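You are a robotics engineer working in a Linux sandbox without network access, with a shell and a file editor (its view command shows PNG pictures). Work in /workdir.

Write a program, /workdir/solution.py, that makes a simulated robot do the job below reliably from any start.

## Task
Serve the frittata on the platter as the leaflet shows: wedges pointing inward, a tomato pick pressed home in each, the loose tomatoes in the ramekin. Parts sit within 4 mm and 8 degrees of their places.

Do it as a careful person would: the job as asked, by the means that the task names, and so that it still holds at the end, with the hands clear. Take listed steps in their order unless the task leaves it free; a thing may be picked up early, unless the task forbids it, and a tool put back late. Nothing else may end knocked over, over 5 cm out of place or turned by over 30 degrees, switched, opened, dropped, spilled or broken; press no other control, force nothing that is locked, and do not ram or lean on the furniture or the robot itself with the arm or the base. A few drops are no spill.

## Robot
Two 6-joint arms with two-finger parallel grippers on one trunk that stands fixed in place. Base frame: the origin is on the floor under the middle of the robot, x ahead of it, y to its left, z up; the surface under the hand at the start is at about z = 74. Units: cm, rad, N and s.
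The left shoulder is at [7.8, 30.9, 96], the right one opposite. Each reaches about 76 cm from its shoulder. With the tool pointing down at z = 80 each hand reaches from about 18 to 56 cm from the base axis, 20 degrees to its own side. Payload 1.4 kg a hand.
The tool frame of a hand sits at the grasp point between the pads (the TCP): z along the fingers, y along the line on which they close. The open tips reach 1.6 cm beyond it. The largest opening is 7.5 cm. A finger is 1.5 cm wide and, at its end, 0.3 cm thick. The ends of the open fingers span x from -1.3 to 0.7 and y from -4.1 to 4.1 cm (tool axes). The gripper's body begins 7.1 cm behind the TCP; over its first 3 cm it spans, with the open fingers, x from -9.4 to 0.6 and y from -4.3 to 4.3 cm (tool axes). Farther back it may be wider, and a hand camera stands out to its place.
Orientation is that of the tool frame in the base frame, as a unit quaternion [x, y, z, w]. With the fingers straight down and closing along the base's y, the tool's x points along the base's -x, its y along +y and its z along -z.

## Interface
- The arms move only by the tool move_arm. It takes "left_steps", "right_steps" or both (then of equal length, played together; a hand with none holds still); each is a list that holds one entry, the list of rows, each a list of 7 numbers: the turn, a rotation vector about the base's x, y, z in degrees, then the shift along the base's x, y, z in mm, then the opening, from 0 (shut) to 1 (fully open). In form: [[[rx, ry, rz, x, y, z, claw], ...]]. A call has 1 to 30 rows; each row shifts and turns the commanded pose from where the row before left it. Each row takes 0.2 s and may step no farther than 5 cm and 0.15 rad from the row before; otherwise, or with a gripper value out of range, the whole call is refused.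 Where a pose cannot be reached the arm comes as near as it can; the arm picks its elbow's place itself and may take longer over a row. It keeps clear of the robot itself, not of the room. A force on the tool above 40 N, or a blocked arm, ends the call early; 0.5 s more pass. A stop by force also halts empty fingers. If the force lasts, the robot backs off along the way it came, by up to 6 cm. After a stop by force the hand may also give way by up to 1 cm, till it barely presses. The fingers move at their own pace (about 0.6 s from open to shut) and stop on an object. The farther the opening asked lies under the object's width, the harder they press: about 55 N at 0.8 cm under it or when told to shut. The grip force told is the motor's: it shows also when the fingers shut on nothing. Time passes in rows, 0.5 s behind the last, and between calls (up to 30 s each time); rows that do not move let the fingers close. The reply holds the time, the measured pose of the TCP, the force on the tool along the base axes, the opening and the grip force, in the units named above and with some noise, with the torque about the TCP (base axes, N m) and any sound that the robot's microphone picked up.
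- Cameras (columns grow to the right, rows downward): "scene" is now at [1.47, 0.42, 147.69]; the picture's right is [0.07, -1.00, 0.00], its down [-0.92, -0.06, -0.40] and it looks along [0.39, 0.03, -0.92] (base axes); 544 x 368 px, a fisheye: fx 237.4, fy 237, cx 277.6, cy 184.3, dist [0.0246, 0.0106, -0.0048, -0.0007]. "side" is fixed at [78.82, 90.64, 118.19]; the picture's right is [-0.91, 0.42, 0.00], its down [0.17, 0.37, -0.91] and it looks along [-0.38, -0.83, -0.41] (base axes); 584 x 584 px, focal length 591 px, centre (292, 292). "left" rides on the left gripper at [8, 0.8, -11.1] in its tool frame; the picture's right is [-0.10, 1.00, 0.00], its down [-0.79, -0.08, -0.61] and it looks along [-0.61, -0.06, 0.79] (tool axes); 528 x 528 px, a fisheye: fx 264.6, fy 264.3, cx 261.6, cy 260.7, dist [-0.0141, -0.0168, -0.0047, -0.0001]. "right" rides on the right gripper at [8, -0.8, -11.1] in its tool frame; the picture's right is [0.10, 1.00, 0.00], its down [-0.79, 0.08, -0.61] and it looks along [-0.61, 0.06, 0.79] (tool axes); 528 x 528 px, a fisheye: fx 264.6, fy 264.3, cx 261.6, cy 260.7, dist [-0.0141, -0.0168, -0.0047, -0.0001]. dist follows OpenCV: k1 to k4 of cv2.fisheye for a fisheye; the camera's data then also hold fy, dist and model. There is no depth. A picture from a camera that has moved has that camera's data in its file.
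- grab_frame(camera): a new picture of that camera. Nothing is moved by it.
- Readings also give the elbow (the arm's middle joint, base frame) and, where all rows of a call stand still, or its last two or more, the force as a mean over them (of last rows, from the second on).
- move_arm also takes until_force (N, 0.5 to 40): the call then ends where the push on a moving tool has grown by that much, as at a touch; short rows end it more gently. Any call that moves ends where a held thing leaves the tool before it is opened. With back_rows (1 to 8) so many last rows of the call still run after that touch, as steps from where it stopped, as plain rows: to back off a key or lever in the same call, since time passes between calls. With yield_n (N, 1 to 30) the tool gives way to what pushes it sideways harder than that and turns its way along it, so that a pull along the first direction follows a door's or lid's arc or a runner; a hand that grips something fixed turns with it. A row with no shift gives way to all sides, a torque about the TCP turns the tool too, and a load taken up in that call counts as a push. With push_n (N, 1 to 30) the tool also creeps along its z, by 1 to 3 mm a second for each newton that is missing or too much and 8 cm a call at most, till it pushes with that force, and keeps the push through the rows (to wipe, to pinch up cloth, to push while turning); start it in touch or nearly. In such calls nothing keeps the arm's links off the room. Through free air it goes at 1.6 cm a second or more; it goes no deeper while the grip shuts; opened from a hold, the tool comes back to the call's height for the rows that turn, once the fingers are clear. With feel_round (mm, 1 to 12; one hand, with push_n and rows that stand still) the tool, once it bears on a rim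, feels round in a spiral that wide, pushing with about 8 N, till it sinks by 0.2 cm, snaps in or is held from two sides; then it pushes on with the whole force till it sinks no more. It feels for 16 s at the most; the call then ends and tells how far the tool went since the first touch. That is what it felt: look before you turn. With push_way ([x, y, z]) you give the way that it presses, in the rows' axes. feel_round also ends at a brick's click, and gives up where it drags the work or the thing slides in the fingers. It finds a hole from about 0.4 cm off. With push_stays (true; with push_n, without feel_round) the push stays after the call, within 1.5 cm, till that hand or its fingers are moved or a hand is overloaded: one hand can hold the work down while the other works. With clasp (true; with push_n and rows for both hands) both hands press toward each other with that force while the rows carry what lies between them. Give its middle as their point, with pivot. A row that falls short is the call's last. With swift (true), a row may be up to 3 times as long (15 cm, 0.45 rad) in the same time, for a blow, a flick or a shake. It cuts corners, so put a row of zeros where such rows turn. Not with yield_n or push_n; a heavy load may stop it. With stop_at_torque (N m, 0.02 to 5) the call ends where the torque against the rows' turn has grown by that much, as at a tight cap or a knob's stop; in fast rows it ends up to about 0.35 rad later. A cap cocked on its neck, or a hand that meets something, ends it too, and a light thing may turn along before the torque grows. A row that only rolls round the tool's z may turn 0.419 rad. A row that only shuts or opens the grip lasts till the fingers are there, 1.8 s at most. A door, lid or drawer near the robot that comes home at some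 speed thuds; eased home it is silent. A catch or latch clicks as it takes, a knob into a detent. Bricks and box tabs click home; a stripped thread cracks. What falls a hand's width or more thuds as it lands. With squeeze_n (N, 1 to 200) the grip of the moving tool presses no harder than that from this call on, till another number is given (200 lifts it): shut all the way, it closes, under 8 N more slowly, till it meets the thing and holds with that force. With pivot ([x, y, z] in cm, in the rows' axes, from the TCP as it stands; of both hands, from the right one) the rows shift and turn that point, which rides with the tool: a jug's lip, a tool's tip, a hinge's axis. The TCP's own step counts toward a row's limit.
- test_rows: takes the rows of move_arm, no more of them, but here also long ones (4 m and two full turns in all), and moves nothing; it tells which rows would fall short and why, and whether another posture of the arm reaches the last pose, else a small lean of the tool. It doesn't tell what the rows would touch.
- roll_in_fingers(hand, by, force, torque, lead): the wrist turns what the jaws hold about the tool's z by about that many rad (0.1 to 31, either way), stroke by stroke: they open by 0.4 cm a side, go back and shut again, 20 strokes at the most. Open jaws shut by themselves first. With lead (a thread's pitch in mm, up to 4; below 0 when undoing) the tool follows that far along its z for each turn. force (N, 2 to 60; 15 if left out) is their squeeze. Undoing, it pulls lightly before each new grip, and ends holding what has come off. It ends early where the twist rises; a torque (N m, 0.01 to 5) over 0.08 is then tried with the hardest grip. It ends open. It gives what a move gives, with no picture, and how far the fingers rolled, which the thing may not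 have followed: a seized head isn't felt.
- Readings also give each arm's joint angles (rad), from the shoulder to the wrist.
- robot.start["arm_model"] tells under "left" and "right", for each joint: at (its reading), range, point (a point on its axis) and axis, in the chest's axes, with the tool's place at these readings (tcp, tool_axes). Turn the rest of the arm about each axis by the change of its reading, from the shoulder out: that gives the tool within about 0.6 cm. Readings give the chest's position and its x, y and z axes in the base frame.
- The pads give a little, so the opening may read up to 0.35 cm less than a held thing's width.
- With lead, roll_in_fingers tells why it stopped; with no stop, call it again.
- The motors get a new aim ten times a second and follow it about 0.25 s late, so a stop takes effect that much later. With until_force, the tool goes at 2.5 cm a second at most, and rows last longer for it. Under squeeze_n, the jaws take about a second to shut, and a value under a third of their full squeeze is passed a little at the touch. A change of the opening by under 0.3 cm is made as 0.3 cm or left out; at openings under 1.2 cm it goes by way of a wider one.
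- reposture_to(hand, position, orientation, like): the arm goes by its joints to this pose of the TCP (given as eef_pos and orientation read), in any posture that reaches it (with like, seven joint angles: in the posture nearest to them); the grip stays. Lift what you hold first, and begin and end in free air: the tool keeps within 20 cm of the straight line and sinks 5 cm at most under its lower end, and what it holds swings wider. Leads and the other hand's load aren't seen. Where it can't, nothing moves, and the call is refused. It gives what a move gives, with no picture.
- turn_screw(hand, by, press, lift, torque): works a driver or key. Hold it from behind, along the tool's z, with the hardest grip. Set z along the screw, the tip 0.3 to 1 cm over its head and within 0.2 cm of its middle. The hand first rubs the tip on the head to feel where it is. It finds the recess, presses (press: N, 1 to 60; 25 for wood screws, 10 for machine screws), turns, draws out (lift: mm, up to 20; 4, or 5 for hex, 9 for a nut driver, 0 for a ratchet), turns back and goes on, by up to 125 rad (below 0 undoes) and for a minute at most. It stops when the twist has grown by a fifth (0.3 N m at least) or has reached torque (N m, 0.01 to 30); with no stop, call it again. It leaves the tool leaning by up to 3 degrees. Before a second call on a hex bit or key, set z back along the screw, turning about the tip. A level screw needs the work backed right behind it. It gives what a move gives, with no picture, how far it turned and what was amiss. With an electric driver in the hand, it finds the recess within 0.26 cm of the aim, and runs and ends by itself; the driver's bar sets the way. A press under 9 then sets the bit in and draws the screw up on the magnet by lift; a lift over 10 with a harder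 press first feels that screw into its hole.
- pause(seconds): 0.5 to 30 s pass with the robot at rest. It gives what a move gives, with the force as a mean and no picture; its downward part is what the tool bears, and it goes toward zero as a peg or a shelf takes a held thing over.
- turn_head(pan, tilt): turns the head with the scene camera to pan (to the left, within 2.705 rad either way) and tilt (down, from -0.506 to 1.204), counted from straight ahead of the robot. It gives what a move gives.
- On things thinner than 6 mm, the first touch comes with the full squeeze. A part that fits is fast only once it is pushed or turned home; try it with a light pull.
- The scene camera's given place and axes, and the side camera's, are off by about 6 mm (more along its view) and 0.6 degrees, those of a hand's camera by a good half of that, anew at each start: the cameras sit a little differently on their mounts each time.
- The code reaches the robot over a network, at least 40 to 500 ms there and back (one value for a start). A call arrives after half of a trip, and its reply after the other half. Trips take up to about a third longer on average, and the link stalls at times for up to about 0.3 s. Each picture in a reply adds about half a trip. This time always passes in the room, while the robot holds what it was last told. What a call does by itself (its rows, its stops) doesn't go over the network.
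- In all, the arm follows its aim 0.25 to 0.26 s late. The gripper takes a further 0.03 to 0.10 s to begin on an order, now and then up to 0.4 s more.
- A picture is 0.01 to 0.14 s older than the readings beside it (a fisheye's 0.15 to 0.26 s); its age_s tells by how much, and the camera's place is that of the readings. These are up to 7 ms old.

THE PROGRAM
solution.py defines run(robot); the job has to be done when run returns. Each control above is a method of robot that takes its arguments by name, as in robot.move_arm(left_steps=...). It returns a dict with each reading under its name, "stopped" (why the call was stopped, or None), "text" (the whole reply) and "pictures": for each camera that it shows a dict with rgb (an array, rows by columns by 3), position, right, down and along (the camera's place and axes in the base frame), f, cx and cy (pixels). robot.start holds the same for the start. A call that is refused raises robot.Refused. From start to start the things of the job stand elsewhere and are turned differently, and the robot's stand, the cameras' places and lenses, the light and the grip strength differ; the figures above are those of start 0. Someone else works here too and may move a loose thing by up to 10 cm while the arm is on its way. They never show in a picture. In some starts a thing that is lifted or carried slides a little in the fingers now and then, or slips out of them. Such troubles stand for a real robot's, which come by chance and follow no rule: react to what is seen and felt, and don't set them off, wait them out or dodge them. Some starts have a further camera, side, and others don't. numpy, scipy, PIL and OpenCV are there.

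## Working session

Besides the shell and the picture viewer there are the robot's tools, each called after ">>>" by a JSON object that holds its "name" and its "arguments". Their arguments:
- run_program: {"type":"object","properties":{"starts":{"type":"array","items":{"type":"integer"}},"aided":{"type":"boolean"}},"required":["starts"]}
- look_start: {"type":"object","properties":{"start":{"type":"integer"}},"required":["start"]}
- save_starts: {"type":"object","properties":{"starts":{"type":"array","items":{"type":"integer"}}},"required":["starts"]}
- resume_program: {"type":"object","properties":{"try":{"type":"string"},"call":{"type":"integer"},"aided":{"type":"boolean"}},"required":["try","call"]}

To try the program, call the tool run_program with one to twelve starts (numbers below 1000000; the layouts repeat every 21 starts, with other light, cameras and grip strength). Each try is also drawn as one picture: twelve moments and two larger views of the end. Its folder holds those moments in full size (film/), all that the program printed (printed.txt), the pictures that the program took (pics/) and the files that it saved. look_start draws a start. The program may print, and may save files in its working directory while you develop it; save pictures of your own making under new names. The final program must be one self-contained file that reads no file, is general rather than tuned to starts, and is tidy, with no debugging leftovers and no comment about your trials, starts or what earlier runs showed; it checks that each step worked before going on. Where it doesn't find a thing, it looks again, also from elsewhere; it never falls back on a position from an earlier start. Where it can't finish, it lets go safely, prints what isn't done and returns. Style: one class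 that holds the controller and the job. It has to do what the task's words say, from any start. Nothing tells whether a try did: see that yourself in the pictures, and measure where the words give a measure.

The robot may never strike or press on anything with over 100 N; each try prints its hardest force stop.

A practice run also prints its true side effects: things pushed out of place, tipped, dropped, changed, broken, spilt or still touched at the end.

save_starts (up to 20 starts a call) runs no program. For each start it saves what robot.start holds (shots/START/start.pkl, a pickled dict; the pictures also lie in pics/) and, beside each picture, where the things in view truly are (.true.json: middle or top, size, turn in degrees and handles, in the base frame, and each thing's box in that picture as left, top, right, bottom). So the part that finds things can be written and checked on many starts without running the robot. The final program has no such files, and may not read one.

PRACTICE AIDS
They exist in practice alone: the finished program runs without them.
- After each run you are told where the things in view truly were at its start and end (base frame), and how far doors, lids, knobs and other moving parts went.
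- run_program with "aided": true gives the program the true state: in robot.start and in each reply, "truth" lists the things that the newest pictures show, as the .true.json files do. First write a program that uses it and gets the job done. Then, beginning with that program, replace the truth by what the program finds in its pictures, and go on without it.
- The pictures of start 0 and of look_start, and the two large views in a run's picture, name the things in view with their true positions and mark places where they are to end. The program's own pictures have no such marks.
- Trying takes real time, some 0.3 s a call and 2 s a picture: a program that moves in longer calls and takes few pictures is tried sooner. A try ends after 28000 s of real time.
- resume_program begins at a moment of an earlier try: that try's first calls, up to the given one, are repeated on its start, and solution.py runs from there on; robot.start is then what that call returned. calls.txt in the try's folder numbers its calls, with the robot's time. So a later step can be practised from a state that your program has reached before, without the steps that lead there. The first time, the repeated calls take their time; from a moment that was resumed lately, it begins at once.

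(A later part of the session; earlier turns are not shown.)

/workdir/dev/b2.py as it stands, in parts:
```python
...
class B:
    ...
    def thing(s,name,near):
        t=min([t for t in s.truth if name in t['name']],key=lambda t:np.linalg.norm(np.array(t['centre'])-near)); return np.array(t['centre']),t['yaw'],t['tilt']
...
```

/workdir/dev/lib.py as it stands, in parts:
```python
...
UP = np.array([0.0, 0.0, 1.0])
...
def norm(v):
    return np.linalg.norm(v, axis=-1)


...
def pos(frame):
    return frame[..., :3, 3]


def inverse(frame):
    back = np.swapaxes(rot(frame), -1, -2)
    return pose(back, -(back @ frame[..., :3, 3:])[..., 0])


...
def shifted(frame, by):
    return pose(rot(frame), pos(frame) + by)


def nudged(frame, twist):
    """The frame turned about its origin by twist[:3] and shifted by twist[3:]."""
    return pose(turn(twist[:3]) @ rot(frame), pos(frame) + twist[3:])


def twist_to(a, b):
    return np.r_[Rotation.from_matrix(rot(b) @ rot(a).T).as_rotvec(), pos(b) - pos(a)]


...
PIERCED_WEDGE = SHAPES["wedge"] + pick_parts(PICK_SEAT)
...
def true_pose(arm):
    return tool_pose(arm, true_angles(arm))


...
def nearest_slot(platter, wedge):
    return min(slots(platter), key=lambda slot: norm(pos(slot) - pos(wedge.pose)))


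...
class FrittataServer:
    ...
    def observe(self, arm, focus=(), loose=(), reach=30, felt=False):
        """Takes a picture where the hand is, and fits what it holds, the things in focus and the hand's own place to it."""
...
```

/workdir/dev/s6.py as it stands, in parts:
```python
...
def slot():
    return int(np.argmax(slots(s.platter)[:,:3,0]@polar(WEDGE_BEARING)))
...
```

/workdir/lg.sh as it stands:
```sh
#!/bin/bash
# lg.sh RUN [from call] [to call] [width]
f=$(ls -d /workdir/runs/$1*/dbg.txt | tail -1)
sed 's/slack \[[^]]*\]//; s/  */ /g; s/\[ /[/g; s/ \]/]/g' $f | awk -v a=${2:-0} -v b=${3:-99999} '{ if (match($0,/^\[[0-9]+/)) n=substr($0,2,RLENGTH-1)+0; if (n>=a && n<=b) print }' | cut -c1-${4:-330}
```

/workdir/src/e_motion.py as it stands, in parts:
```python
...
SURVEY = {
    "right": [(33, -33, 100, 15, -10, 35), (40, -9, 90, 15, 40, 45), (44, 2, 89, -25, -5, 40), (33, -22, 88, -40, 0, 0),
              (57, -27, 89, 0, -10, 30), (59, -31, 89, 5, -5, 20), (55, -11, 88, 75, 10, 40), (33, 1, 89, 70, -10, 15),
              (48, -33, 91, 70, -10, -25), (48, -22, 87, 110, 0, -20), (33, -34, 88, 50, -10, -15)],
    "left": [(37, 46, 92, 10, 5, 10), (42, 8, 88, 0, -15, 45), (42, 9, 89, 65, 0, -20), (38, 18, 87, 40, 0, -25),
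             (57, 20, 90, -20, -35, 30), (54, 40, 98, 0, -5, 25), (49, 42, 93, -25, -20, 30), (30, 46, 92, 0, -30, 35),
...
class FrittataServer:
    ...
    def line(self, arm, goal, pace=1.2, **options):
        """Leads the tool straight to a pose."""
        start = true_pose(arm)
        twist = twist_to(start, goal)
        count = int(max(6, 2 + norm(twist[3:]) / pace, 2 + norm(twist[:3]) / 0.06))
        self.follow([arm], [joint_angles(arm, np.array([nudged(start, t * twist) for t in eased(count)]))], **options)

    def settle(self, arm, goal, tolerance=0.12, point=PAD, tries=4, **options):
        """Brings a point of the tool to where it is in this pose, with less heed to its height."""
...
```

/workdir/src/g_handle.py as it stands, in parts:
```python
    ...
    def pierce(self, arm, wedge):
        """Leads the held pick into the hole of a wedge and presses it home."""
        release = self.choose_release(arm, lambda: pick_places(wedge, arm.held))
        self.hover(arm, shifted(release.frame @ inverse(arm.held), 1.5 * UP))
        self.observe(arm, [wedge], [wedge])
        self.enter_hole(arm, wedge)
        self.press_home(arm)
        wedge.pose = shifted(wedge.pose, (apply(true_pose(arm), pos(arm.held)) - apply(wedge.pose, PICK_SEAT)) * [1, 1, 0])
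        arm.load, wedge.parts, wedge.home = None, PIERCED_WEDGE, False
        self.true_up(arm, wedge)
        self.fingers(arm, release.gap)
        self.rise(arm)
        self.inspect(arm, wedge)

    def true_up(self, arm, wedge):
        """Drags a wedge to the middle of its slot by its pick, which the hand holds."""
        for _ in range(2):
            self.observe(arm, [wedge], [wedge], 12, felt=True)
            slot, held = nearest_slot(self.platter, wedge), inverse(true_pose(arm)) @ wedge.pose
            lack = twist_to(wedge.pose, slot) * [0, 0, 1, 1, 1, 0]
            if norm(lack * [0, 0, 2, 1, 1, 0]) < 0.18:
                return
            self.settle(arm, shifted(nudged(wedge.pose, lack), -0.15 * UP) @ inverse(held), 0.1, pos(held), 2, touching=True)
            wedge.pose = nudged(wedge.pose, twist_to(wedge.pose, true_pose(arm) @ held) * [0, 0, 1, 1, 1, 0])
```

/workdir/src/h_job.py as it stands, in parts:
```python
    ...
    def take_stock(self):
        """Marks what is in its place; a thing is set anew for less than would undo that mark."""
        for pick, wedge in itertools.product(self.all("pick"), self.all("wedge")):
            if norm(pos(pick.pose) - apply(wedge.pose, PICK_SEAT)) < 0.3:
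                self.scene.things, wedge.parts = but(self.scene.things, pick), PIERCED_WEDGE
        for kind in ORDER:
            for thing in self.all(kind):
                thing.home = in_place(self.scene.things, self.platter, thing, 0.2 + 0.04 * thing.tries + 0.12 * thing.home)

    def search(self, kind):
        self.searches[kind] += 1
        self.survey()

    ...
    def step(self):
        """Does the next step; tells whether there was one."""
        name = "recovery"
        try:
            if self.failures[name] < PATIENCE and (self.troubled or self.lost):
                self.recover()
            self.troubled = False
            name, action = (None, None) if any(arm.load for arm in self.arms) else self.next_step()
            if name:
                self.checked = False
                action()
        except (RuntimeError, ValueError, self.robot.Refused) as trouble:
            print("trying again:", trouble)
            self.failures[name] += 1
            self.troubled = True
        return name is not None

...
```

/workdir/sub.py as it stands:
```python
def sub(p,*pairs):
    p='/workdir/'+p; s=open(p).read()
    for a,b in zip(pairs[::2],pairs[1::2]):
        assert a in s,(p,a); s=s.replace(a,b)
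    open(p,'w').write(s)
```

```bash
cd /workdir; python - <<'E'
from sub import sub
s=open('src/g_handle.py').read()
a=s.index('    def true_up')
s=s[:a]+'''    def true_up(self, arm, wedge):
        """Piercing draws a wedge a little aside; the hand lifts it by its pick just clear of the floor and centres it in its slot."""
        self.observe(arm, [wedge], [wedge], 12, felt=True)
        held, lack = inverse(true_pose(arm)) @ wedge.pose, twist_to(wedge.pose, nearest_slot(self.platter, wedge)) * [0, 0, 1, 1, 1, 0]
        if norm(lack * [0, 0, 2, 1, 1, 0]) > 0.15:
            goal = shifted(nudged(wedge.pose, lack), 0.2 * UP) @ inverse(held)
            self.line(arm, goal, touching=True)
            self.settle(arm, goal, 0.08, pos(held), touching=True)
            wedge.pose = nudged(wedge.pose, twist_to(wedge.pose, true_pose(arm) @ held) * [0, 0, 1, 1, 1, 0])
'''
open('src/g_handle.py','w').write(s)
sub('src/g_handle.py','arm.load, wedge.parts, wedge.home = None, PIERCED_WEDGE, False','arm.load, wedge.parts, wedge.home, wedge.tries = None, PIERCED_WEDGE, False, 0')
sub('src/h_job.py','0.2 + 0.04 * thing.tries + 0.12 * thing.home','0.22 + 0.03 * thing.tries + 0.08 * thing.home')
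E
cat > tk.sh <<'E'
#!/bin/bash
# tk.sh RUN: compact story of a run
/workdir/lg.sh $1 | grep "TAKE\|fingers\|PRINT\|TEXT\|SHOVE\|INSPECT\|SEEK\|SURVEY\|LAY_ASIDE\|SLIDE" | python3 -c "
import sys,re
out=''
for l in sys.stdin:
    n=re.match(r'\[(\d+)',l); n=n[1] if n else ''
    if 'TAKE' in l:
        m=re.search(r'TAKE (.)\w+ (\w+) \[(\S+) (\S+) (\S+)\] gap \S+ cost (\S+)',l); out+='\n%s %s %s (%.0f,%.0f,%.1f) c%s'%(n,m[1],m[2],*map(float,m.groups()[2:5]),m[6]); k=0
    elif 'fingers' in l:
        m=re.search(r'\((\S+), (\S+)\)',l)
        if float(m[2])>0.45 or len(re.findall(r'200',l)): out+=' %s/%s'%m.groups() if float(m[2])>0.45 else ' o'
    elif 'INSPECT' in l:
        m=re.search(r'INSPECT (\w+).*m(\S+)/\d+ local \[(\S+) (\S+) (\S+)\] (\S+)',l); out+=' I(%s %s %s %s)'%m.groups()[2:] if m[1]=='wedge' and abs(float(m[3]))<3 else ' I'
    elif 'PRINT' in l: out+=' !%s:%s'%(n,l.split('PRINT')[1].replace('trying again: ','').replace('; the commanded pose is now the measured one','').strip()[:60])
    elif 'TEXT' in l: out+=' '+(l.split('heard:')[1].strip() if 'heard' in l else 'T')
    else: out+=' '+l.split()[-1]
print(out)"
E
chmod +x tk.sh; for n in 0 2 17; do echo == $n; ./tk.sh 049_start$n/. | cut -c1-260; done
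```

```text
== 0

== 2

== 17
ls: cannot access '/workdir/runs/049_start0/.*/dbg.txt': No such file or directory
ls: cannot access '/workdir/runs/049_start2/.*/dbg.txt': No such file or directory
ls: cannot access '/workdir/runs/049_start17/.*/dbg.txt': No such file or directory
```

```bash
cd /workdir; sed -i 's#^f=.*#f=/workdir/runs/$1/dbg.txt; [ -f $f ] || f=$(ls -d /workdir/runs/$1*/dbg.txt | tail -1)#' lg.sh; for n in 0 2 17 1; do echo == $n; ./tk.sh 049_start$n | cut -c1-260; done
```

```text
== 0
 SURVEY
48 l wedge (36,16,75.3) c1.5 5.04/3.3 4.9/9.1 LAY_ASIDE
69 r tomato (33,2,75.2) c1.5 2.32/2.0 LAY_ASIDE
87 r pick (36,-4,75.2) c1.6 2.3/3.1 LAY_ASIDE SLIDE_PLATTER 0.45/29.0 T !122:the hand is not on the rim SLIDE_PLATTER 0.39/27.6 T !142:the hand is not on the rim SLIDE_PLATTER 0.42/27.7
161 r ramekin (66,-21,73.9) c0.0 0.45/3.9 0.39/22.4 I
185 r tomato (34,-23,75.2) c0.0 2.35/1.0 2.18/9.5
203 r tomato (44,-24,75.9) c0.4 T 2.32/2.1
220 r tomato (58,-43,75.2) c0.1 I
224 r tomato (58,-43,75.2) c0.1 2.35/1.7
244 r tomato (39,-42,75.2) c1.5 2.3/2.5
262 l wedge (47,22,76.5) c1.1 5.01/4.7 4.87/9.3 T !273:stopped in row 9 (left hand): the held thing left the tool SEEK
280 l wedge (50,31,76.5) c1.4 5.01/3.5 4.87/9.5 I(0.04 0.06 -0.02 -0)
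307 l wedge (44,40,76.5) c2.2 5.04/2.9 4.9/9.2 I(0.19 0.27 0.01 2)
332 l wedge (43,-8,76.1) c3.7 5.04/3.1 4.9/8.5 I(0.01 -0.09 0.01 -0)
354 l wedge (33,50,75.3) c2.3 5.07/2.6 4.9/8.4 I(-0.32 0.16 0.01 1)
380 l wedge (50,6,76.1) c3.9 5.07/2.4 4.82/12.6 I(-0.11 0.12 0.01 0)
400 l wedge (60,30,76.5) c2.8 4.98/2.6 4.84/8.8 I(-0.01 -0.06 0.01 -1)
425 l wedge (54,16,75.6) c6.0 5.01/3.8 4.87/9.8 I(0.13 -0.17 0.03 1)
450 l wedge (60,46,75.3) c3.1 3.72/7.9 3.67/12.9 LAY_ASIDE
471 l wedge (34,51,75.3) c1.3 5.01/3.2 4.9/8.9 T !482:stopped in row 6 (left hand): the held thing left the tool SEEK
489 l wedge (36,48,75.3) c2.8 5.1/4.2 4.98/10.2 I(0.19 -0.24 0.03 0)
512 l wedge (34,6,76.1) c5.2 o 3.44/6.7 3.36/11.9 I(-0.11 -0.13 0.01 -0)
532 r pick (52,-42,75.2) c0.2 2.35/2.0 2.16/20.8 snap I(-0.08 0.07 -0.03 -0)
579 r pick (45,-44,75.2) c0.7 2.3/3.2 2.16/20.9 snap I(0.08 -0.23 -0. 0)
624 r pick (35,-30,75.2) c1.6 2.3/3.6 2.16/20.7 snap I(0.05 -0.22 -0.03 -1)
667 r pick (32,-42,75.2) c2.5 2.32/3.4 !682:the pick is not seen in the hand LAY_ASIDE
691 r pick (36,-41,75.2) c0.4 2.3/3.6 !705:the pick is not seen in the hand LAY_ASIDE
714 r pick (35,-40,75.2) c0.1 2.32/2.4 2.16/20.2 snap I(0.05 -0.14 -0.01 -0)
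761 r pick (67,-39,75.2) c4.9 2.32/3.0 2.16/18.3 snap I(0.09 0.11 -0.02 -0)
810 r pick (75,-30,75.2) c6.4 I
815 r pick (75,-31,75.2) c6.5 2.32/3.9 T !834:stopped in row 7 (right hand): the held thing left the tool thud SEEK
844 r pick (48,-11,76.1) c4.0 2.27/3.9 2.13/20.4 snap I(0.05 -0.06 -0. -1) I !894:the frittata is served
== 2
 SURVEY
48 l wedge (35,4,75.3) c1.5 5.04/2.5 4.82/12.9 LAY_ASIDE
66 r tomato (39,-13,75.2) c1.5 2.34/1.7 LAY_ASIDE
81 r pick (39,-26,75.2) c2.4 2.3/3.1 LAY_ASIDE SLIDE_PLATTER 0.54/28.8
116 r ramekin (72,-37,74.0) c1.1 I
120 r ramekin (72,-37,74.0) c1.2 0.5/5.2 0.43/23.2 I
146 r tomato (34,-29,75.2) c0.0 2.38/0.9 2.2/9.8
166 r tomato (33,-34,75.2) c0.0 2.3/2.1
182 r tomato (64,-50,75.2) c0.1 I
187 r tomato (64,-50,75.2) c0.1 2.34/1.6
204 r tomato (27,8,75.2) c1.5 2.3/3.0
221 l wedge (49,20,76.5) c3.5 I
227 l wedge (49,20,76.5) c3.5 3.74/7.5 3.67/12.1 I(-0.08 -0.06 -0.01 -1)
250 l wedge (38,19,75.3) c4.0 3.71/9.4 3.71/8.3 !262:the wedge cannot be set down as it is held LAY_ASIDE
272 l wedge (33,16,75.3) c3.3 I
276 l wedge (33,16,75.3) c3.3 3.78/8.8 3.78/9.2 I(-0.16 0.17 -0.01 1)
299 l wedge (31,52,75.3) c3.9 5.0/3.3 4.9/9.3 I(-0.5 0.33 -0.01 0)
323 l wedge (50,-3,76.1) c6.2 3.74/8.8 3.74/8.6 I(-0.09 0.08 -0.01 0)
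342 l wedge (58,38,75.3) c1.6 5.0/3.1 4.86/9.4 I(-0.11 -0.08 -0. -0)
368 l wedge (60,14,76.5) c0.4 I
372 l wedge (60,14,76.5) c0.4 5.0/2.6 4.86/9.1 I(0.23 0.05 0.03 0) SHOVE I SHOVE SEEK
413 l wedge (72,19,75.4) c5.3 I
417 l wedge (72,19,75.3) c4.6 5.04/4.2 4.9/10.2 LAY_ASIDE
438 l wedge (31,52,75.3) c2.6 T 5.04/2.1 4.82/12.3 I(0.07 -0.08 0. -0)
460 r pick (25,-32,75.2) c0.3 2.34/2.2 2.16/17.0 snap I(0.2 0.16 -0.02 -1)
504 r pick (51,-49,75.2) c0.2 2.3/2.6 2.12/17.6 snap I(0.16 -0.09 -0.02 1)
546 r pick (35,-42,75.2) c1.6 2.38/1.6 2.16/16.9 snap I(-0.14 0.15 -0. -1)
593 r pick (48,-40,75.4) c2.8 2.3/3.3 2.16/17.1 snap I(0.32 -0.26 -0.01 1)
644 l wedge (35,-3,76.1) c5.5 o 3.42/7.5 3.38/10.0 I(0.05 -0.16 -0. -1)
668 r pick (31,-48,75.2) c2.8 2.3/3.4 2.16/17.5 snap I(-0.01 0.08 -0.01 0)
722 r pick (67,-28,75.2) c5.3 2.3/2.8 2.12/16.9 snap I(-0.25 -0.26 -0.02 0)
778 l wedge (35,-12,76.1) c3.3 5.0/4.0 4.86/9.6 I(-0.2 -0.21 0.01 0)
804 l wedge (35,-12,76.1) c4.9 5.0/3.0 4.79/13.4 I(-0.08 -0.02 0.01 -2) I !836:the frittata is served
== 17
 SURVEY
48 l wedge (35,17,75.3) c1.5 5.04/2.2 4.83/12.6 LAY_ASIDE
68 r tomato (37,-2,75.2) c1.5 2.33/2.1 LAY_ASIDE
85 r pick (29,-10,75.2) c1.6 2.31/3.0 LAY_ASIDE
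101 r pick (35,6,75.2) c1.6 2.33/2.5 LAY_ASIDE SLIDE_PLATTER 0.44/29.1 T !138:the hand is not on the rim SLIDE_PLATTER 0.42/29.2
157 r ramekin (67,-22,74.0) c0.0 0.44/2.6 0.4/22.8 I
179 r tomato (30,-18,75.2) c0.0 2.33/1.7
198 r tomato (59,-37,75.2) c0.0 2.29/3.5
217 r tomato (74,-35,75.2) c1.1 I
221 r tomato (74,-35,75.2) c1.0 2.33/1.8
239 r tomato (37,-42,75.2) c1.5 2.29/3.2
257 l wedge (48,28,76.5) c1.1 !259:the wedge is not where it was SEEK
266 l wedge (38,32,75.3) c1.3 5.02/3.8 4.85/9.2 !279:the wedge cannot be set down as it is held LAY_ASIDE
293 l wedge (35,36,75.3) c1.3 5.02/3.4 4.81/13.2 I(-0.29 -0.04 -0.01 -0)
322 l wedge (50,-4,76.1) c2.9 5.04/2.8 4.81/12.7 I(-0.24 -0.03 -0.01 -1)
344 l wedge (33,50,75.3) c2.6 5.04/2.5 4.83/12.8 I(-0.14 0.12 0.01 1)
369 l wedge (49,39,76.5) c2.8 T 4.96/2.6 4.83/8.7 I(-0.02 0.14 -0.01 -1)
393 l wedge (57,30,76.1) c3.6 !402:the grip on the wedge failed SEEK
408 l wedge (57,30,76.5) c4.1 5.04/2.6 4.81/12.4 I(0.26 0.07 0. -0)
434 l wedge (50,-4,76.0) c4.8 5.04/1.6 4.81/12.9 I(-0.2 -0.42 -0.01 -1)
454 l wedge (49,-4,76.1) c6.3 5.04/2.0 4.81/12.6 I(-0.09 -0.47 -0.02 -1)
476 l wedge (49,-5,76.1) c8.1 5.04/2.2 4.81/12.1 I(-0.11 -0.1 -0.01 -1)
497 l wedge (64,45,75.3) c2.0 5.08/5.5 5.0/10.3 I(-0.01 0.05 -0.01 -0)
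525 l wedge (65,24,76.5) c6.1 3.65/4.1 3.42/12.8 I(-0.07 0.04 0.01 0)
549 r pick (46,-28,75.7) c0.2 2.33/2.9 2.21/17.1 snap I(-0.15 -0.11 -0.02 -0)
596 r pick (35,-28,75.2) c1.6 2.33/2.1 2.21/17.4 snap I(-0.01 0.05 -0.01 -0)
642 l wedge (34,-4,76.1) c6.3 5.04/3.0 4.81/12.5 I(-0.24 -0.12 0.01 -0)
666 r pick (35,-34,75.2) c1.6 2.33/2.7 2.21/17.2 snap I(-0.09 -0.13 -0.01 0)
710 r pick (39,-20,75.2) c2.1 2.33/2.7 2.21/17.5 snap I(-0.07 -0.06 -0.01 0)
757 r pick (53,-45,75.2) c5.4 2.44/7.7 LAY_ASIDE
776 r pick (33,-38,75.2) c0.1 2.31/4.5 2.21/17.5 snap I(0.15 0.03 -0.01 0)
816 r pick (48,-34,75.2) c5.9 2.33/2.3 LAY_ASIDE
834 r pick (35,-40,75.2) c0.1 2.31/3.7 2.21/18.0 snap I(-0.31 -0.14 -0.01 1) I !889:the frittata is served
== 1
 SURVEY
48 r tomato (31,-1,75.2) c1.5 2.33/1.6 LAY_ASIDE SLIDE_PLATTER 0.4/29.7
82 r ramekin (74,-38,74.0) c1.1 I
88 r ramekin (74,-38,74.0) c1.1 0.52/15.0 0.48/23.1 I
116 r tomato (37,-31,75.2) c0.0 T 2.32/2.2
133 r tomato (57,-42,75.2) c0.0 2.35/1.7
152 r tomato (51,-47,75.2) c0.0 2.3/2.5
170 r tomato (37,-46,75.2) c1.5 2.33/2.2
187 l wedge (50,26,76.5) c1.1 5.02/2.9 4.79/12.6 I(0.02 0.09 -0.01 -0)
211 l wedge (50,34,76.5) c1.1 5.03/2.4 4.79/13.2 I(0.1 -0.02 0.01 -0)
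235 l wedge (60,40,76.2) c2.6 5.06/3.7 4.84/13.6 I(-0.13 0.23 -0.01 -2)
258 l wedge (50,4,76.1) c3.1 4.99/3.4 4.85/9.2 I(0.06 0.14 -0.01 0)
280 l wedge (51,17,76.5) c1.1 5.02/3.1 4.86/9.3 I(-0.12 -0.14 -0. -1)
302 l wedge (72,33,75.9) c2.6 I
307 l wedge (72,34,76.1) c2.5 3.6/2.4 3.46/9.6 LAY_ASIDE
325 l wedge (33,48,76.0) c0.9 5.02/3.0 4.88/9.1 I(0.34 -0.05 -0. 1)
352 l wedge (42,8,76.1) c2.1 5.03/2.9 4.79/13.0 I(-0.03 0.07 -0. -0) SHOVE I SHOVE SEEK
394 l wedge (65,21,76.5) c6.5 3.6/2.6 3.34/11.8 I(-0.17 0.07 0. -0)
419 r pick (43,-21,75.8) c0.4 2.3/3.6 2.2/17.5 snap I(0.12 0.09 -0.03 0)
463 r pick (30,-35,75.2) c0.1 2.34/2.7 2.2/17.3 snap I(0.14 -0.11 -0.02 1)
520 r pick (44,-38,75.8) c0.4 2.34/2.6 2.2/17.4 snap I(0. 0.02 -0.02 0)
563 r pick (23,-18,75.2) c2.1 2.33/3.2 2.2/17.1 snap I(0.13 -0.31 -0.01 0)
628 l wedge (35,4,76.1) c5.4 5.08/4.0 4.93/8.5 I(0.08 0.13 -0. -3)
650 r pick (64,-41,75.2) c2.2 2.34/2.4 2.15/17.4 snap I(-0.2 0.27 -0.01 -0)
697 l wedge (43,-10,76.1) c4.0 3.71/4.4 3.6/11.0 I(-0.12 -0.15 -0.02 1)
719 r pick (27,-44,75.2) c3.9 2.62/2.9 LAY_ASIDE
736 r pick (33,-44,75.2) c0.1 2.35/2.5 2.2/17.1 snap I(-0.23 -0.27 0. 0)
784 l wedge (35,-5,76.1) c1.9 5.02/3.7 4.87/9.0 I(0.01 -0.08 -0. -1) I !817:the frittata is served
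```

```bash
cd /workdir; ls; wc src/*; cat mk.sh; cat src/a_geometry.py
```

```text
dev
lg.sh
mk.sh
mon.sh
mon.txt
ov.py
pics
rs.sh
runs
sh.py
shots
solution.py
src
src_bak1
src_bak10
src_bak2
src_bak3
src_bak4
src_bak5
src_bak6
src_bak7
src_bak8
src_bak9
start0
sub.py
tk.sh
tl.py
v
   420   2649  18426 src/a_geometry.py
   263   1864  14649 src/b_views.py
   282   1919  14784 src/b_wfind.py
    90    621   4929 src/c_room.py
   434   3340  24329 src/d_plan.py
   214   1389  11517 src/e_motion.py
   162    919   8542 src/f_look.py
   229   1290  12113 src/g_handle.py
   213   1026  10147 src/h_job.py
     4      3     53 src/z_run.py
  2311  15020 119489 total
#!/bin/bash
# mk.sh [wrapper]: builds lib.py (no run) and solution.py
cd /workdir; cat src/[a-y]_*.py > dev/lib.py
if [ -n "$1" ]; then cat dev/lib.py dev/wrap_$1.py > solution.py; else cat dev/lib.py src/z_run.py > solution.py; fi
python -c "import ast;ast.parse(open('solution.py').read())"; wc -l solution.py
"""Serves the frittata as the leaflet shows it.

The hands' cameras survey the table, and the same pictures calibrate the arms. The far side of the
platter is out of reach, so a hand draws it nearer first. The ramekin, the tomatoes, the wedges and
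the picks then go onto it in the leaflet's order.
Lengths are in cm, angles in rad, forces in N; a pose is a 4 x 4 matrix in the base frame.
"""
import itertools
import re
from collections import Counter
from types import SimpleNamespace as Record

import cv2
import numpy as np
from scipy import ndimage
from scipy.spatial import ConvexHull
from scipy.spatial.transform import Rotation

HANDS = ("left", "right")
TABLE = 74.0
UP = np.array([0.0, 0.0, 1.0])
DOWNWARD = np.diag([-1.0, 1.0, -1.0])
SECTOR = np.pi / 3
deg = np.radians


# ---------------------------------------------------------------- geometry

def norm(v):
    return np.linalg.norm(v, axis=-1)


def unit(v):
    return np.asarray(v, float) / (norm(v)[..., None] + 1e-12)


def wrap(angle, period=2 * np.pi):
    return (angle + period / 2) % period - period / 2


def heading(v):
    return np.arctan2(v[..., 1], v[..., 0])


def polar(angle):
    return np.stack([np.cos(angle), np.sin(angle), np.zeros_like(angle)], -1)


def about(axis, angle):
    """Rotation matrices about one of the coordinate axes."""
    out = np.zeros(np.shape(angle) + (3, 3))
    i, j = (axis + 1) % 3, (axis + 2) % 3
    out[..., axis, axis] = 1
    out[..., i, i] = out[..., j, j] = np.cos(angle)
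    out[..., j, i] = np.sin(angle)
    out[..., i, j] = -np.sin(angle)
    return out


def turn(vector):
    return Rotation.from_rotvec(vector).as_matrix()


def turn_between(a, b):
    """The least rotation that takes direction a to direction b."""
    return turn(unit(np.cross(a, b)) * np.arccos(np.clip(unit(a) @ unit(b), -1, 1)))


def pose(rotation, position):
    out = np.zeros(np.broadcast_shapes(np.shape(rotation)[:-2], np.shape(position)[:-1]) + (4, 4))
    out[..., :3, :3], out[..., :3, 3], out[..., 3, 3] = rotation, position, 1
    return out


def rot(frame):
    return frame[..., :3, :3]


def pos(frame):
    return frame[..., :3, 3]


def inverse(frame):
    back = np.swapaxes(rot(frame), -1, -2)
    return pose(back, -(back @ frame[..., :3, 3:])[..., 0])


def apply(frame, points):
    """Points of a frame, given in its parent; many frames take a list of points each."""
    offset = pos(frame) if np.ndim(points) == 1 or frame.ndim == 2 else pos(frame)[..., None, :]
    return np.asarray(points, float) @ np.swapaxes(rot(frame), -1, -2) + offset


def shifted(frame, by):
    return pose(rot(frame), pos(frame) + by)


def nudged(frame, twist):
    """The frame turned about its origin by twist[:3] and shifted by twist[3:]."""
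    return pose(turn(twist[:3]) @ rot(frame), pos(frame) + twist[3:])


def twist_to(a, b):
    return np.r_[Rotation.from_matrix(rot(b) @ rot(a).T).as_rotvec(), pos(b) - pos(a)]


def placed(rotation, local, point):
    """Poses with these rotations that bring their own point `local` to `point`."""
    return pose(rotation, point - (rotation @ np.asarray(local, float)[..., None])[..., 0])


def grid(*axes):
    return [a.ravel() for a in np.meshgrid(*axes, indexing="ij")]


def tool_rotation(yaw, bank, tilt):
    """Fingers down; tilt leans them away from the camera, bank lifts one finger over the other."""
    return about(2, yaw) @ about(0, bank) @ about(1, -np.asarray(tilt)) @ DOWNWARD


def backed(tool, height):
    """The tool drawn back between its fingers' faces, as steeply as can be."""
    closing = tool[..., :3, 1]
    return shifted(tool, height * unit(UP - closing * closing[..., 2:]))


def eased(count):
    t = np.arange(1, count + 1) / count
    return 1 - (1 - t) ** 2 * (1 + 2 * t)


def steady(count):
    steps = np.minimum(np.arange(1, count + 1), np.arange(count, 0, -1)).clip(0, 8)
    return np.cumsum(steps) / steps.sum()


# ---------------------------------------------------------------- arms

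STIFFNESS = np.array([80.0, 80.0, 80.0, 10.0, 10.0, 10.0])
FULL_GAP = 7.5
# How an arm departs from its readings: joint offsets, sag per N m, play, the camera's seat, the base's place.
FLAW_MEAN = np.r_[0, -5, -3, -10, 0, 0, 0, 0.85, -0.15, 6, 0, 7, -2, [0] * 14] / 1e3
FLAW_SPREAD = np.r_[8, 8, 8, 35, 30, 30, 0.1, 0.5, 0.6, 3, 8, 5, 1, [0.4] * 5, [5] * 3, [300] * 3, [3000] * 3] / 1e3
# How far a joint trails its command, in mrad: constant, friction, load, friction under load.
LAG_MEAN = np.array([[0, 8, 0, 0], [-2, 10.5, -0.4, 2.4], [-3, 11, 0, 1.5], [0, 19, 0, 3], [0, 19, 0, 0], [0, 16, 0, 0]])
LAG_SPREAD = np.array([2, 3, 0.3, 0.4] * 6)
# At rest only the turntable keeps some of its drive, which holds it to one side of its play.
REST_DRIVE = np.array([0.35, 0, 0, 0, 0, 0])
# How well the commanded pose is known after the robot has set it to the measured one, in (mm, mrad) squared.
OFFSET_DOUBT = np.diag([2.0, 2, 2, 6, 6, 6]) ** 2
# By how much a joint misses a small step, as it sticks and slips.
JITTER = np.array([1.2, 4, 5, 4, 3, 3]) / 1e3


def read_arm(start, hand):
    """The arm's dimensions and limits: a turntable, three parallel joints, a side joint and a roll."""
    model, used = start["arm_model"][hand], [0, 1, 3, 4, 5, 6]
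    chest = np.round(start["chest position"], 1)
    point, axis, at = (np.array(model[key], float)[used] for key in ("point", "axis", "at"))
    point += chest
    tool, outward = np.array(model["tool_axes"]).T, np.cross(axis[1], UP)
    sign = np.sign([axis[0, 2], 1, 1, 1, axis[4] @ outward, -axis[5] @ tool[:, 2]])
    forearm = point[3] - point[2]
    bend = at[1] + at[2] - np.arctan2(forearm @ outward, forearm[2])
    zero = np.array([0, 0, bend, -bend, np.pi / 2, 0])
    reach = np.linalg.lstsq(np.c_[axis[4], -axis[5]], point[5] - point[4], rcond=None)[0][0]
    wrist = point[4] + reach * axis[4]
    limits = (np.array(model["range"])[used] - zero[:, None]) * sign[:, None]
    arm = Record(name=hand, base=np.r_[point[0, :2], point[1, 2]], flaws=FLAW_MEAN, slack=np.zeros(6),
                 low=limits.min(1), high=limits.max(1),
                 links=[(point[1] - point[0]) @ outward, norm(point[2] - point[1]), norm(forearm), norm(wrist - point[3])],
                 tcp=(np.array(model["tcp"]) + chest - wrist) @ tool)
    # Whatever the flaws are, together they leave the fingertips within millimetres of their reading at the start.
    q = (at - zero) * sign
    lever = 100 * jacobian(arm, q)[:3]
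    drift = np.hstack([lever, lever * joint_loads(arm, q), np.zeros((3, 12)), np.eye(3)])
    arm.flaws = arm.flaw_mean = np.r_[FLAW_MEAN[:24], -drift @ FLAW_MEAN]
    arm.flaw_hold = np.diag(FLAW_SPREAD ** -2) + drift.T @ drift / 0.3 ** 2
    return arm


def skeleton(arm, q):
    """Shoulder, elbow, end of the forearm, wrist and the tool's pose."""
    outward, pitch = polar(q[..., 0]), np.cumsum(q[..., 1:4], -1)
    joints = [arm.base + arm.flaws[24:] + arm.links[0] * outward]
    for i in range(3):
        along = np.sin(pitch[..., i, None]) * outward + np.cos(pitch[..., i, None]) * UP
        joints.append(joints[-1] + arm.links[i + 1] * along)
    rotation = (about(2, q[..., 0]) @ about(1, pitch[..., 2] - np.pi) @ about(0, q[..., 4])
                @ about(2, q[..., 5]) @ DOWNWARD)
    return (*joints, pose(rotation, joints[-1] + rotation @ arm.tcp))


def tool_pose(arm, q):
    return skeleton(arm, q)[-1]


def joint_angles(arm, tool):
    wrist = pos(tool) - rot(tool) @ arm.tcp - arm.base - arm.flaws[24:]
    yaw = heading(wrist)
    m = about(2, -yaw) @ rot(tool) @ DOWNWARD
    pitch = np.arctan2(m[..., 0, 2], m[..., 2, 2]) + np.pi
    offset, upper, fore, link = arm.links
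    x = norm(wrist[..., :2]) - offset - link * np.sin(pitch)
    z = wrist[..., 2] - link * np.cos(pitch)
    elbow = np.arccos(np.clip((x * x + z * z - upper ** 2 - fore ** 2) / (2 * upper * fore), -1, 1))
    shoulder = np.arctan2(x, z) - np.arctan2(fore * np.sin(elbow), upper + fore * np.cos(elbow))
    return np.stack([yaw, shoulder, elbow, pitch - shoulder - elbow, -np.arcsin(np.clip(m[..., 1, 2], -1, 1)),
                     np.arctan2(m[..., 1, 0], m[..., 1, 1])], -1)


def read_angles(arm, tool):
    """The joint angles that belong to a pose as the robot reports it."""
    return joint_angles(arm, shifted(tool, arm.flaws[24:]))


def joint_room(arm, q):
    """How far the joints are from their stops and the elbow from being stretched; below 0 is too near."""
    return np.minimum(np.minimum(q - arm.low, arm.high - q).min(-1) - 0.09, q[..., 2] - 0.28)


def joint_loads(arm, q):
    """The torque of gravity on each joint, in N m."""
    shoulder, elbow, end, wrist, tool = skeleton(arm, q)
    centres = np.array([(shoulder + elbow) / 2, (elbow + end) / 2, (end + wrist) / 2, wrist + rot(tool) @ [0.3, 0, 5.5]])
    weights = np.outer([1.3, 1.0, 0.45, 0.9], -0.0981 * UP)
    across = polar(q[0] + np.pi / 2)
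    side = about(2, q[0]) @ about(1, q[1:4].sum() - np.pi)[:, 0]
    hinges = [(shoulder, across, 0), (elbow, across, 1), (end, across, 2), (wrist, side, 3), (wrist, -tool[:3, 2], 3)]
    return np.array([0] + [np.cross(centres[i:] - at, weights[i:]).sum(0) @ axis for at, axis, i in hinges])


def joint_flaws(flaws, loads, way):
    """True joint angles less their readings."""
    return flaws[:6] + flaws[6:12] * loads + flaws[12:18] * way


def jacobian(arm, q, point=(0, 0, 0)):
    """Per joint: the shift of a point of the tool in m, then the tool's turn in its own axes."""
    here, there = tool_pose(arm, q), tool_pose(arm, q + 1e-4 * np.eye(6))
    shift = (apply(there, point) - apply(here, point)) / 100
    return np.hstack([shift, Rotation.from_matrix(rot(here).T @ rot(there)).as_rotvec()]).T * 1e4


def trim(arm, q, goal, point):
    """A small step toward a pose, judged at a point of the tool, by only those joints that are worth their jitter."""
    tool, weights = tool_pose(arm, q), np.array([1, 1, 0.5, 3, 3, 3])
    lack = weights * np.r_[apply(goal, point) - apply(tool, point), twist_to(tool, goal)[:3] @ rot(tool)]
    levers = (weights * [100, 100, 100, 1, 1, 1])[:, None] * jacobian(arm, q, point)
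    choices = np.array(list(itertools.product((0, 1), repeat=6)))
    steps = np.linalg.pinv(levers * choices[:, None]) @ lack
    return steps[np.argmin(norm(lack - steps @ levers.T) ** 2 + choices @ (norm(levers.T) * JITTER) ** 2 + norm(steps) ** 2)]


def lag_terms(arm, q, way):
    """What the trailing of the joints is linear in: their friction, and an offset of the commanded pose."""
    loads, terms = joint_loads(arm, q), np.zeros((6, 30))
    for j in range(6):
        terms[j, 4 * j:4 * j + 4] = 1, way[j], loads[j], way[j] * abs(loads[j])
    jac = jacobian(arm, q)
    terms[:, 24:] = np.linalg.solve(jac.T @ jac + 1e-4 * np.eye(6), jac.T)
    return terms


def command_for(arm, reading, drive):
    """The command under which the joints stand at a reading, driven by these shares of their friction."""
    return reading + lag_terms(arm, reading, drive) @ arm.lag / 1e3


# ---------------------------------------------------------------- shapes

def ring(radius, z, count=32):
    return radius * polar(np.arange(count) * 2 * np.pi / count) + z * UP


def convex(points, tint=None, radius=None, hollow=False):
    """A convex part; one with a tint is looked for in pictures, one with a radius is a ball."""
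    points = np.asarray(points, float)
    middle = points.mean(0)
    return Record(points=points, tint=tint, radius=radius, hollow=hollow, middle=middle, size=norm(points - middle).max(),
                  planes=np.unique(ConvexHull(points).equations.round(4), axis=0))


def ball(radius, tint=None, at=0.0):
    rings = [ring(radius * np.cos(a), radius * np.sin(a), 10) for a in deg([-75, -45, -15, 15, 45, 75])]
    return convex(at + np.vstack(rings), tint, radius)


def prism(corners, bottom, top, tint=None):
    return convex([[x, y, z] for z in (bottom, top) for x, y in corners], tint)


def dish(low_radius, bottom, high_radius, top, tint, count):
    return convex(np.vstack([ring(low_radius, bottom, count), ring(high_radius, top, count)]), tint, hollow=True)


def slab(length, width, height, corner, tint):
    arcs = [(np.sign(np.cos(a)) * (length / 2 - corner) + corner * np.cos(a), np.sign(np.sin(a)) * (width / 2 - corner) + corner * np.sin(a))
            for a in deg(np.add.outer([0, 90, 180, 270], [1, 30, 60, 89]).ravel())]
    return prism(arcs, 0, height, tint)


def pick_parts(at):
    """A tomato, the green slice under it, the stick and its knob."""
    return [ball(1.17, "red", at), convex(at + np.vstack([ring(1.33, -1.82), ring(1.33, -1.28)]), "green"),
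            convex(at + np.vstack([ring(0.14, 3.3, 6), ring(0.14, -2.9, 6), PICK_TIP])), ball(0.35, None, at + 3.37 * UP)]


RIM = 14.71
FLOOR = 0.8
WEDGE_PLACE = 9.08
# Half of a wedge's outline, at mid height and at its faces; the edges between are rounded off.
WEDGE_OUTLINE = np.array([[(-4.32, 0.05), (-4.18, 0.235), (3.85, 2.485), (4.02, 2.39), (4.27, 1.2), (4.36, 0)],
                          [(-4.23, 0.01), (-4.13, 0.15), (3.8, 2.4), (3.94, 2.34), (4.18, 1.2), (4.27, 0)]])
HOLE = np.array([1.35, 0.0, 1.3])
HEEL = np.array([4.2, 0.0, -1.3])
PICK_TIP = np.array([0.0, 0.0, -3.85])
PICK_SEAT = HOLE + 1.85 * UP
SHAPES = {
    "platter": [dish(13.85, 0.2, RIM, 1.63, "white", 120), dish(3.72, FLOOR, 3.72, 1.3, None, 32)],
    "board": [slab(23.6, 22.6, 1.2, 2.0, "brown")],
    "holder": [slab(8.8, 15.0, 2.5, 0.6, "brown")],
    "tray": [slab(4.8, 21.8, 0.6, 1.6, "white")],
    "ramekin": [dish(3.5, 0.07, 4.3, 3.34, "blue", 48)],
    "tomato": [ball(1.17, "red")],
    "wedge": [convex([(x, side * y, z) for i, z in ((1, -1.24), (0, -1.15), (0, 1.18), (1, 1.27))
                      for x, y in WEDGE_OUTLINE[i] for side in (1, -1)], "egg")],
    "pick": pick_parts(0.0),
}
PIERCED_WEDGE = SHAPES["wedge"] + pick_parts(PICK_SEAT)
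# Hollow things as lines in their section (radius, height, radius, height, half thickness).
SECTIONS = {"platter": [(0, 0.4, 13.5, 0.4, 0.35), (13.8, 0.3, 14.35, 1.2, 0.38), (3.88, 0.4, 3.88, 1.0, 0.2)],
            "ramekin": [(0, 0.2, 3.2, 0.2, 0.2), (3.2, 0.2, 4.1, 3.2, 0.2)]}

# A finger from its tip backward: z, front edge, back edge, thickness.
FINGER = np.array([[1.6, 0.55, 0.0, 0.3], [0.9, 0.62, -0.7, 0.38], [0.0, 0.7, -1.7, 0.5], [-0.8, 0.75, -2.55, 0.7],
                   [-2.0, 0.8, -3.9, 1.25], [-3.5, 0.9, -5.5, 1.95], [-5.0, 1.0, -8.5, 2.6], [-6.5, 1.0, -9.0, 2.6]])
PAD = np.array([0.05, 0.0, 1.0])
FINGERTIP = np.array([0.2, 0.0, 1.3])
FINGER_PARTS = [(side, convex([[x, side * y, z] for z, front, back, thick in rows for x in (front, back) for y in (0, thick)]))
                for side in (1, -1) for rows in (FINGER[:4], FINGER[3:6], FINGER[5:] * [1, 1, 0.6, 1])]
FINGER_EDGES = np.array([[np.interp(-z, -FINGER[:, 0], FINGER[:, i]), 0, z] for i in (1, 2) for z in np.arange(1.6, -2.5, -0.1)])
PALM_PARTS = [prism([(-9.4, -4.5), (-9.4, 4.5), (0.9, 4.5), (0.9, -4.5)], -10, -6.5), prism(ring(3.2, 0, 12)[:, :2] - [4.4, 0], -20, -8)]


def hand_spheres():
    """The hand as rows of x, y, z, radius, and the side to which each one moves as the fingers open."""
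    rows = []
    for z in np.r_[1.6:-1:-0.5, -1.5:-7:-1.0]:
        front, back, thick = (np.interp(-z, -FINGER[:, 0], FINGER[:, i]) for i in (1, 2, 3))
        for x in np.linspace(back, front, 2 + int((front - back) / (0.8 if z > -1 else 1.5))):
            rows += [(x, side * y, z, 0 if z > -1 else 0.15, side) for side in (1, -1) for y in (0, thick)]
    rows += [(x, y, z, 1.2, 0) for x, y, z in zip(*grid(np.linspace(-8.4, -0.2, 6), np.linspace(-3.5, 3.5, 5), [-7.4, -9.3]))]
    rows += [(-4.4, 0, z, 3.6, 0) for z in (-11.5, -14, -16.5)] + [(x, 0, -12, 1.2, 0) for x in (0, 2, 4, 6)]
    return np.array(rows + [(8.9, y, -12, 1.7, 0) for y in (-0.8, 0.8)])


HAND = hand_spheres()


def hand_points(tool, gap, spheres=HAND):
    return apply(tool, spheres[:, :3] + np.multiply.outer(np.multiply.outer(gap, spheres[:, 4] / 2), [0, 1, 0]))


def true_angles(arm, reading=None, way=None):
    reading, way = (arm.reading, arm.way) if reading is None else (reading, way)
    return reading + joint_flaws(arm.flaws, joint_loads(arm, reading), way) + arm.slack


def true_pose(arm):
    return tool_pose(arm, true_angles(arm))


def hand_parts(tool, gap):
    fingers = [(part, tool @ pose(np.eye(3), [0, side * gap / 2, 0])) for side, part in FINGER_PARTS]
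    return fingers + [(part, tool) for part in PALM_PARTS]


def link_spheres(arm, q):
    """Centres and radii of spheres that fill the arm's links."""
    shoulder, elbow, end, wrist, _ = skeleton(arm, q)
    spans = [(shoulder, elbow, (0.4, 0.6, 0.8, 1.0), 5.0), (elbow, end, (0.2, 0.4, 0.6, 0.8), 4.8), (end, wrist, (0, 0.6), 4.2)]
    return (np.stack([a + t * (b - a) for a, b, steps, _ in spans for t in steps], -2),
            np.array([radius for _, _, steps, radius in spans for _ in steps]))


def arm_spheres(arm, q):
    """A coarse hull of a whole arm, to keep the two arms apart."""
    links, radii = link_spheres(arm, q)
    hand = [[-4.4, 0, -14], [-4.2, 0, -7], [-1, 0, -1], [7, 0, -12]]
    return np.concatenate([links, apply(tool_pose(arm, q), hand)], -2), np.r_[radii, 5, 7.5, 5, 4]


def distance_to(thing, points):
    """Signed distance from points to a thing, good up to a few cm."""
    local = apply(inverse(thing.pose), points)
    if thing.kind in SECTIONS:
        flat, out = np.c_[norm(local[:, :2]), local[:, 2]], []
        for r0, z0, r1, z1, thick in SECTIONS[thing.kind]:
            offset, span = flat - [r0, z0], np.array([r1 - r0, z1 - z0])
            out.append(norm(offset - np.outer(np.clip(offset @ span / (span @ span), 0, 1), span)) - thick)
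        if thing.kind == "platter":
            aside = flat[:, 0] * np.sin(wrap(heading(local), SECTOR))
            out.append(norm(np.c_[aside, flat[:, 0] - np.clip(flat[:, 0], 4, 14), np.maximum(flat[:, 1] - 0.95, 0)]) - 0.25)
        return np.min(out, 0)
    return np.min([norm(local - part.middle) - part.radius if part.radius
                   else (local @ part.planes[:, :3].T + part.planes[:, 3]).max(1) for part in thing.parts], 0)


def parts_of(things):
    return [(part, thing.pose) for thing in things for part in thing.parts]


def corners(thing):
    return np.vstack([part.points for part in thing.parts])


def pierced(thing):
    return len(thing.parts) == len(PIERCED_WEDGE)
```

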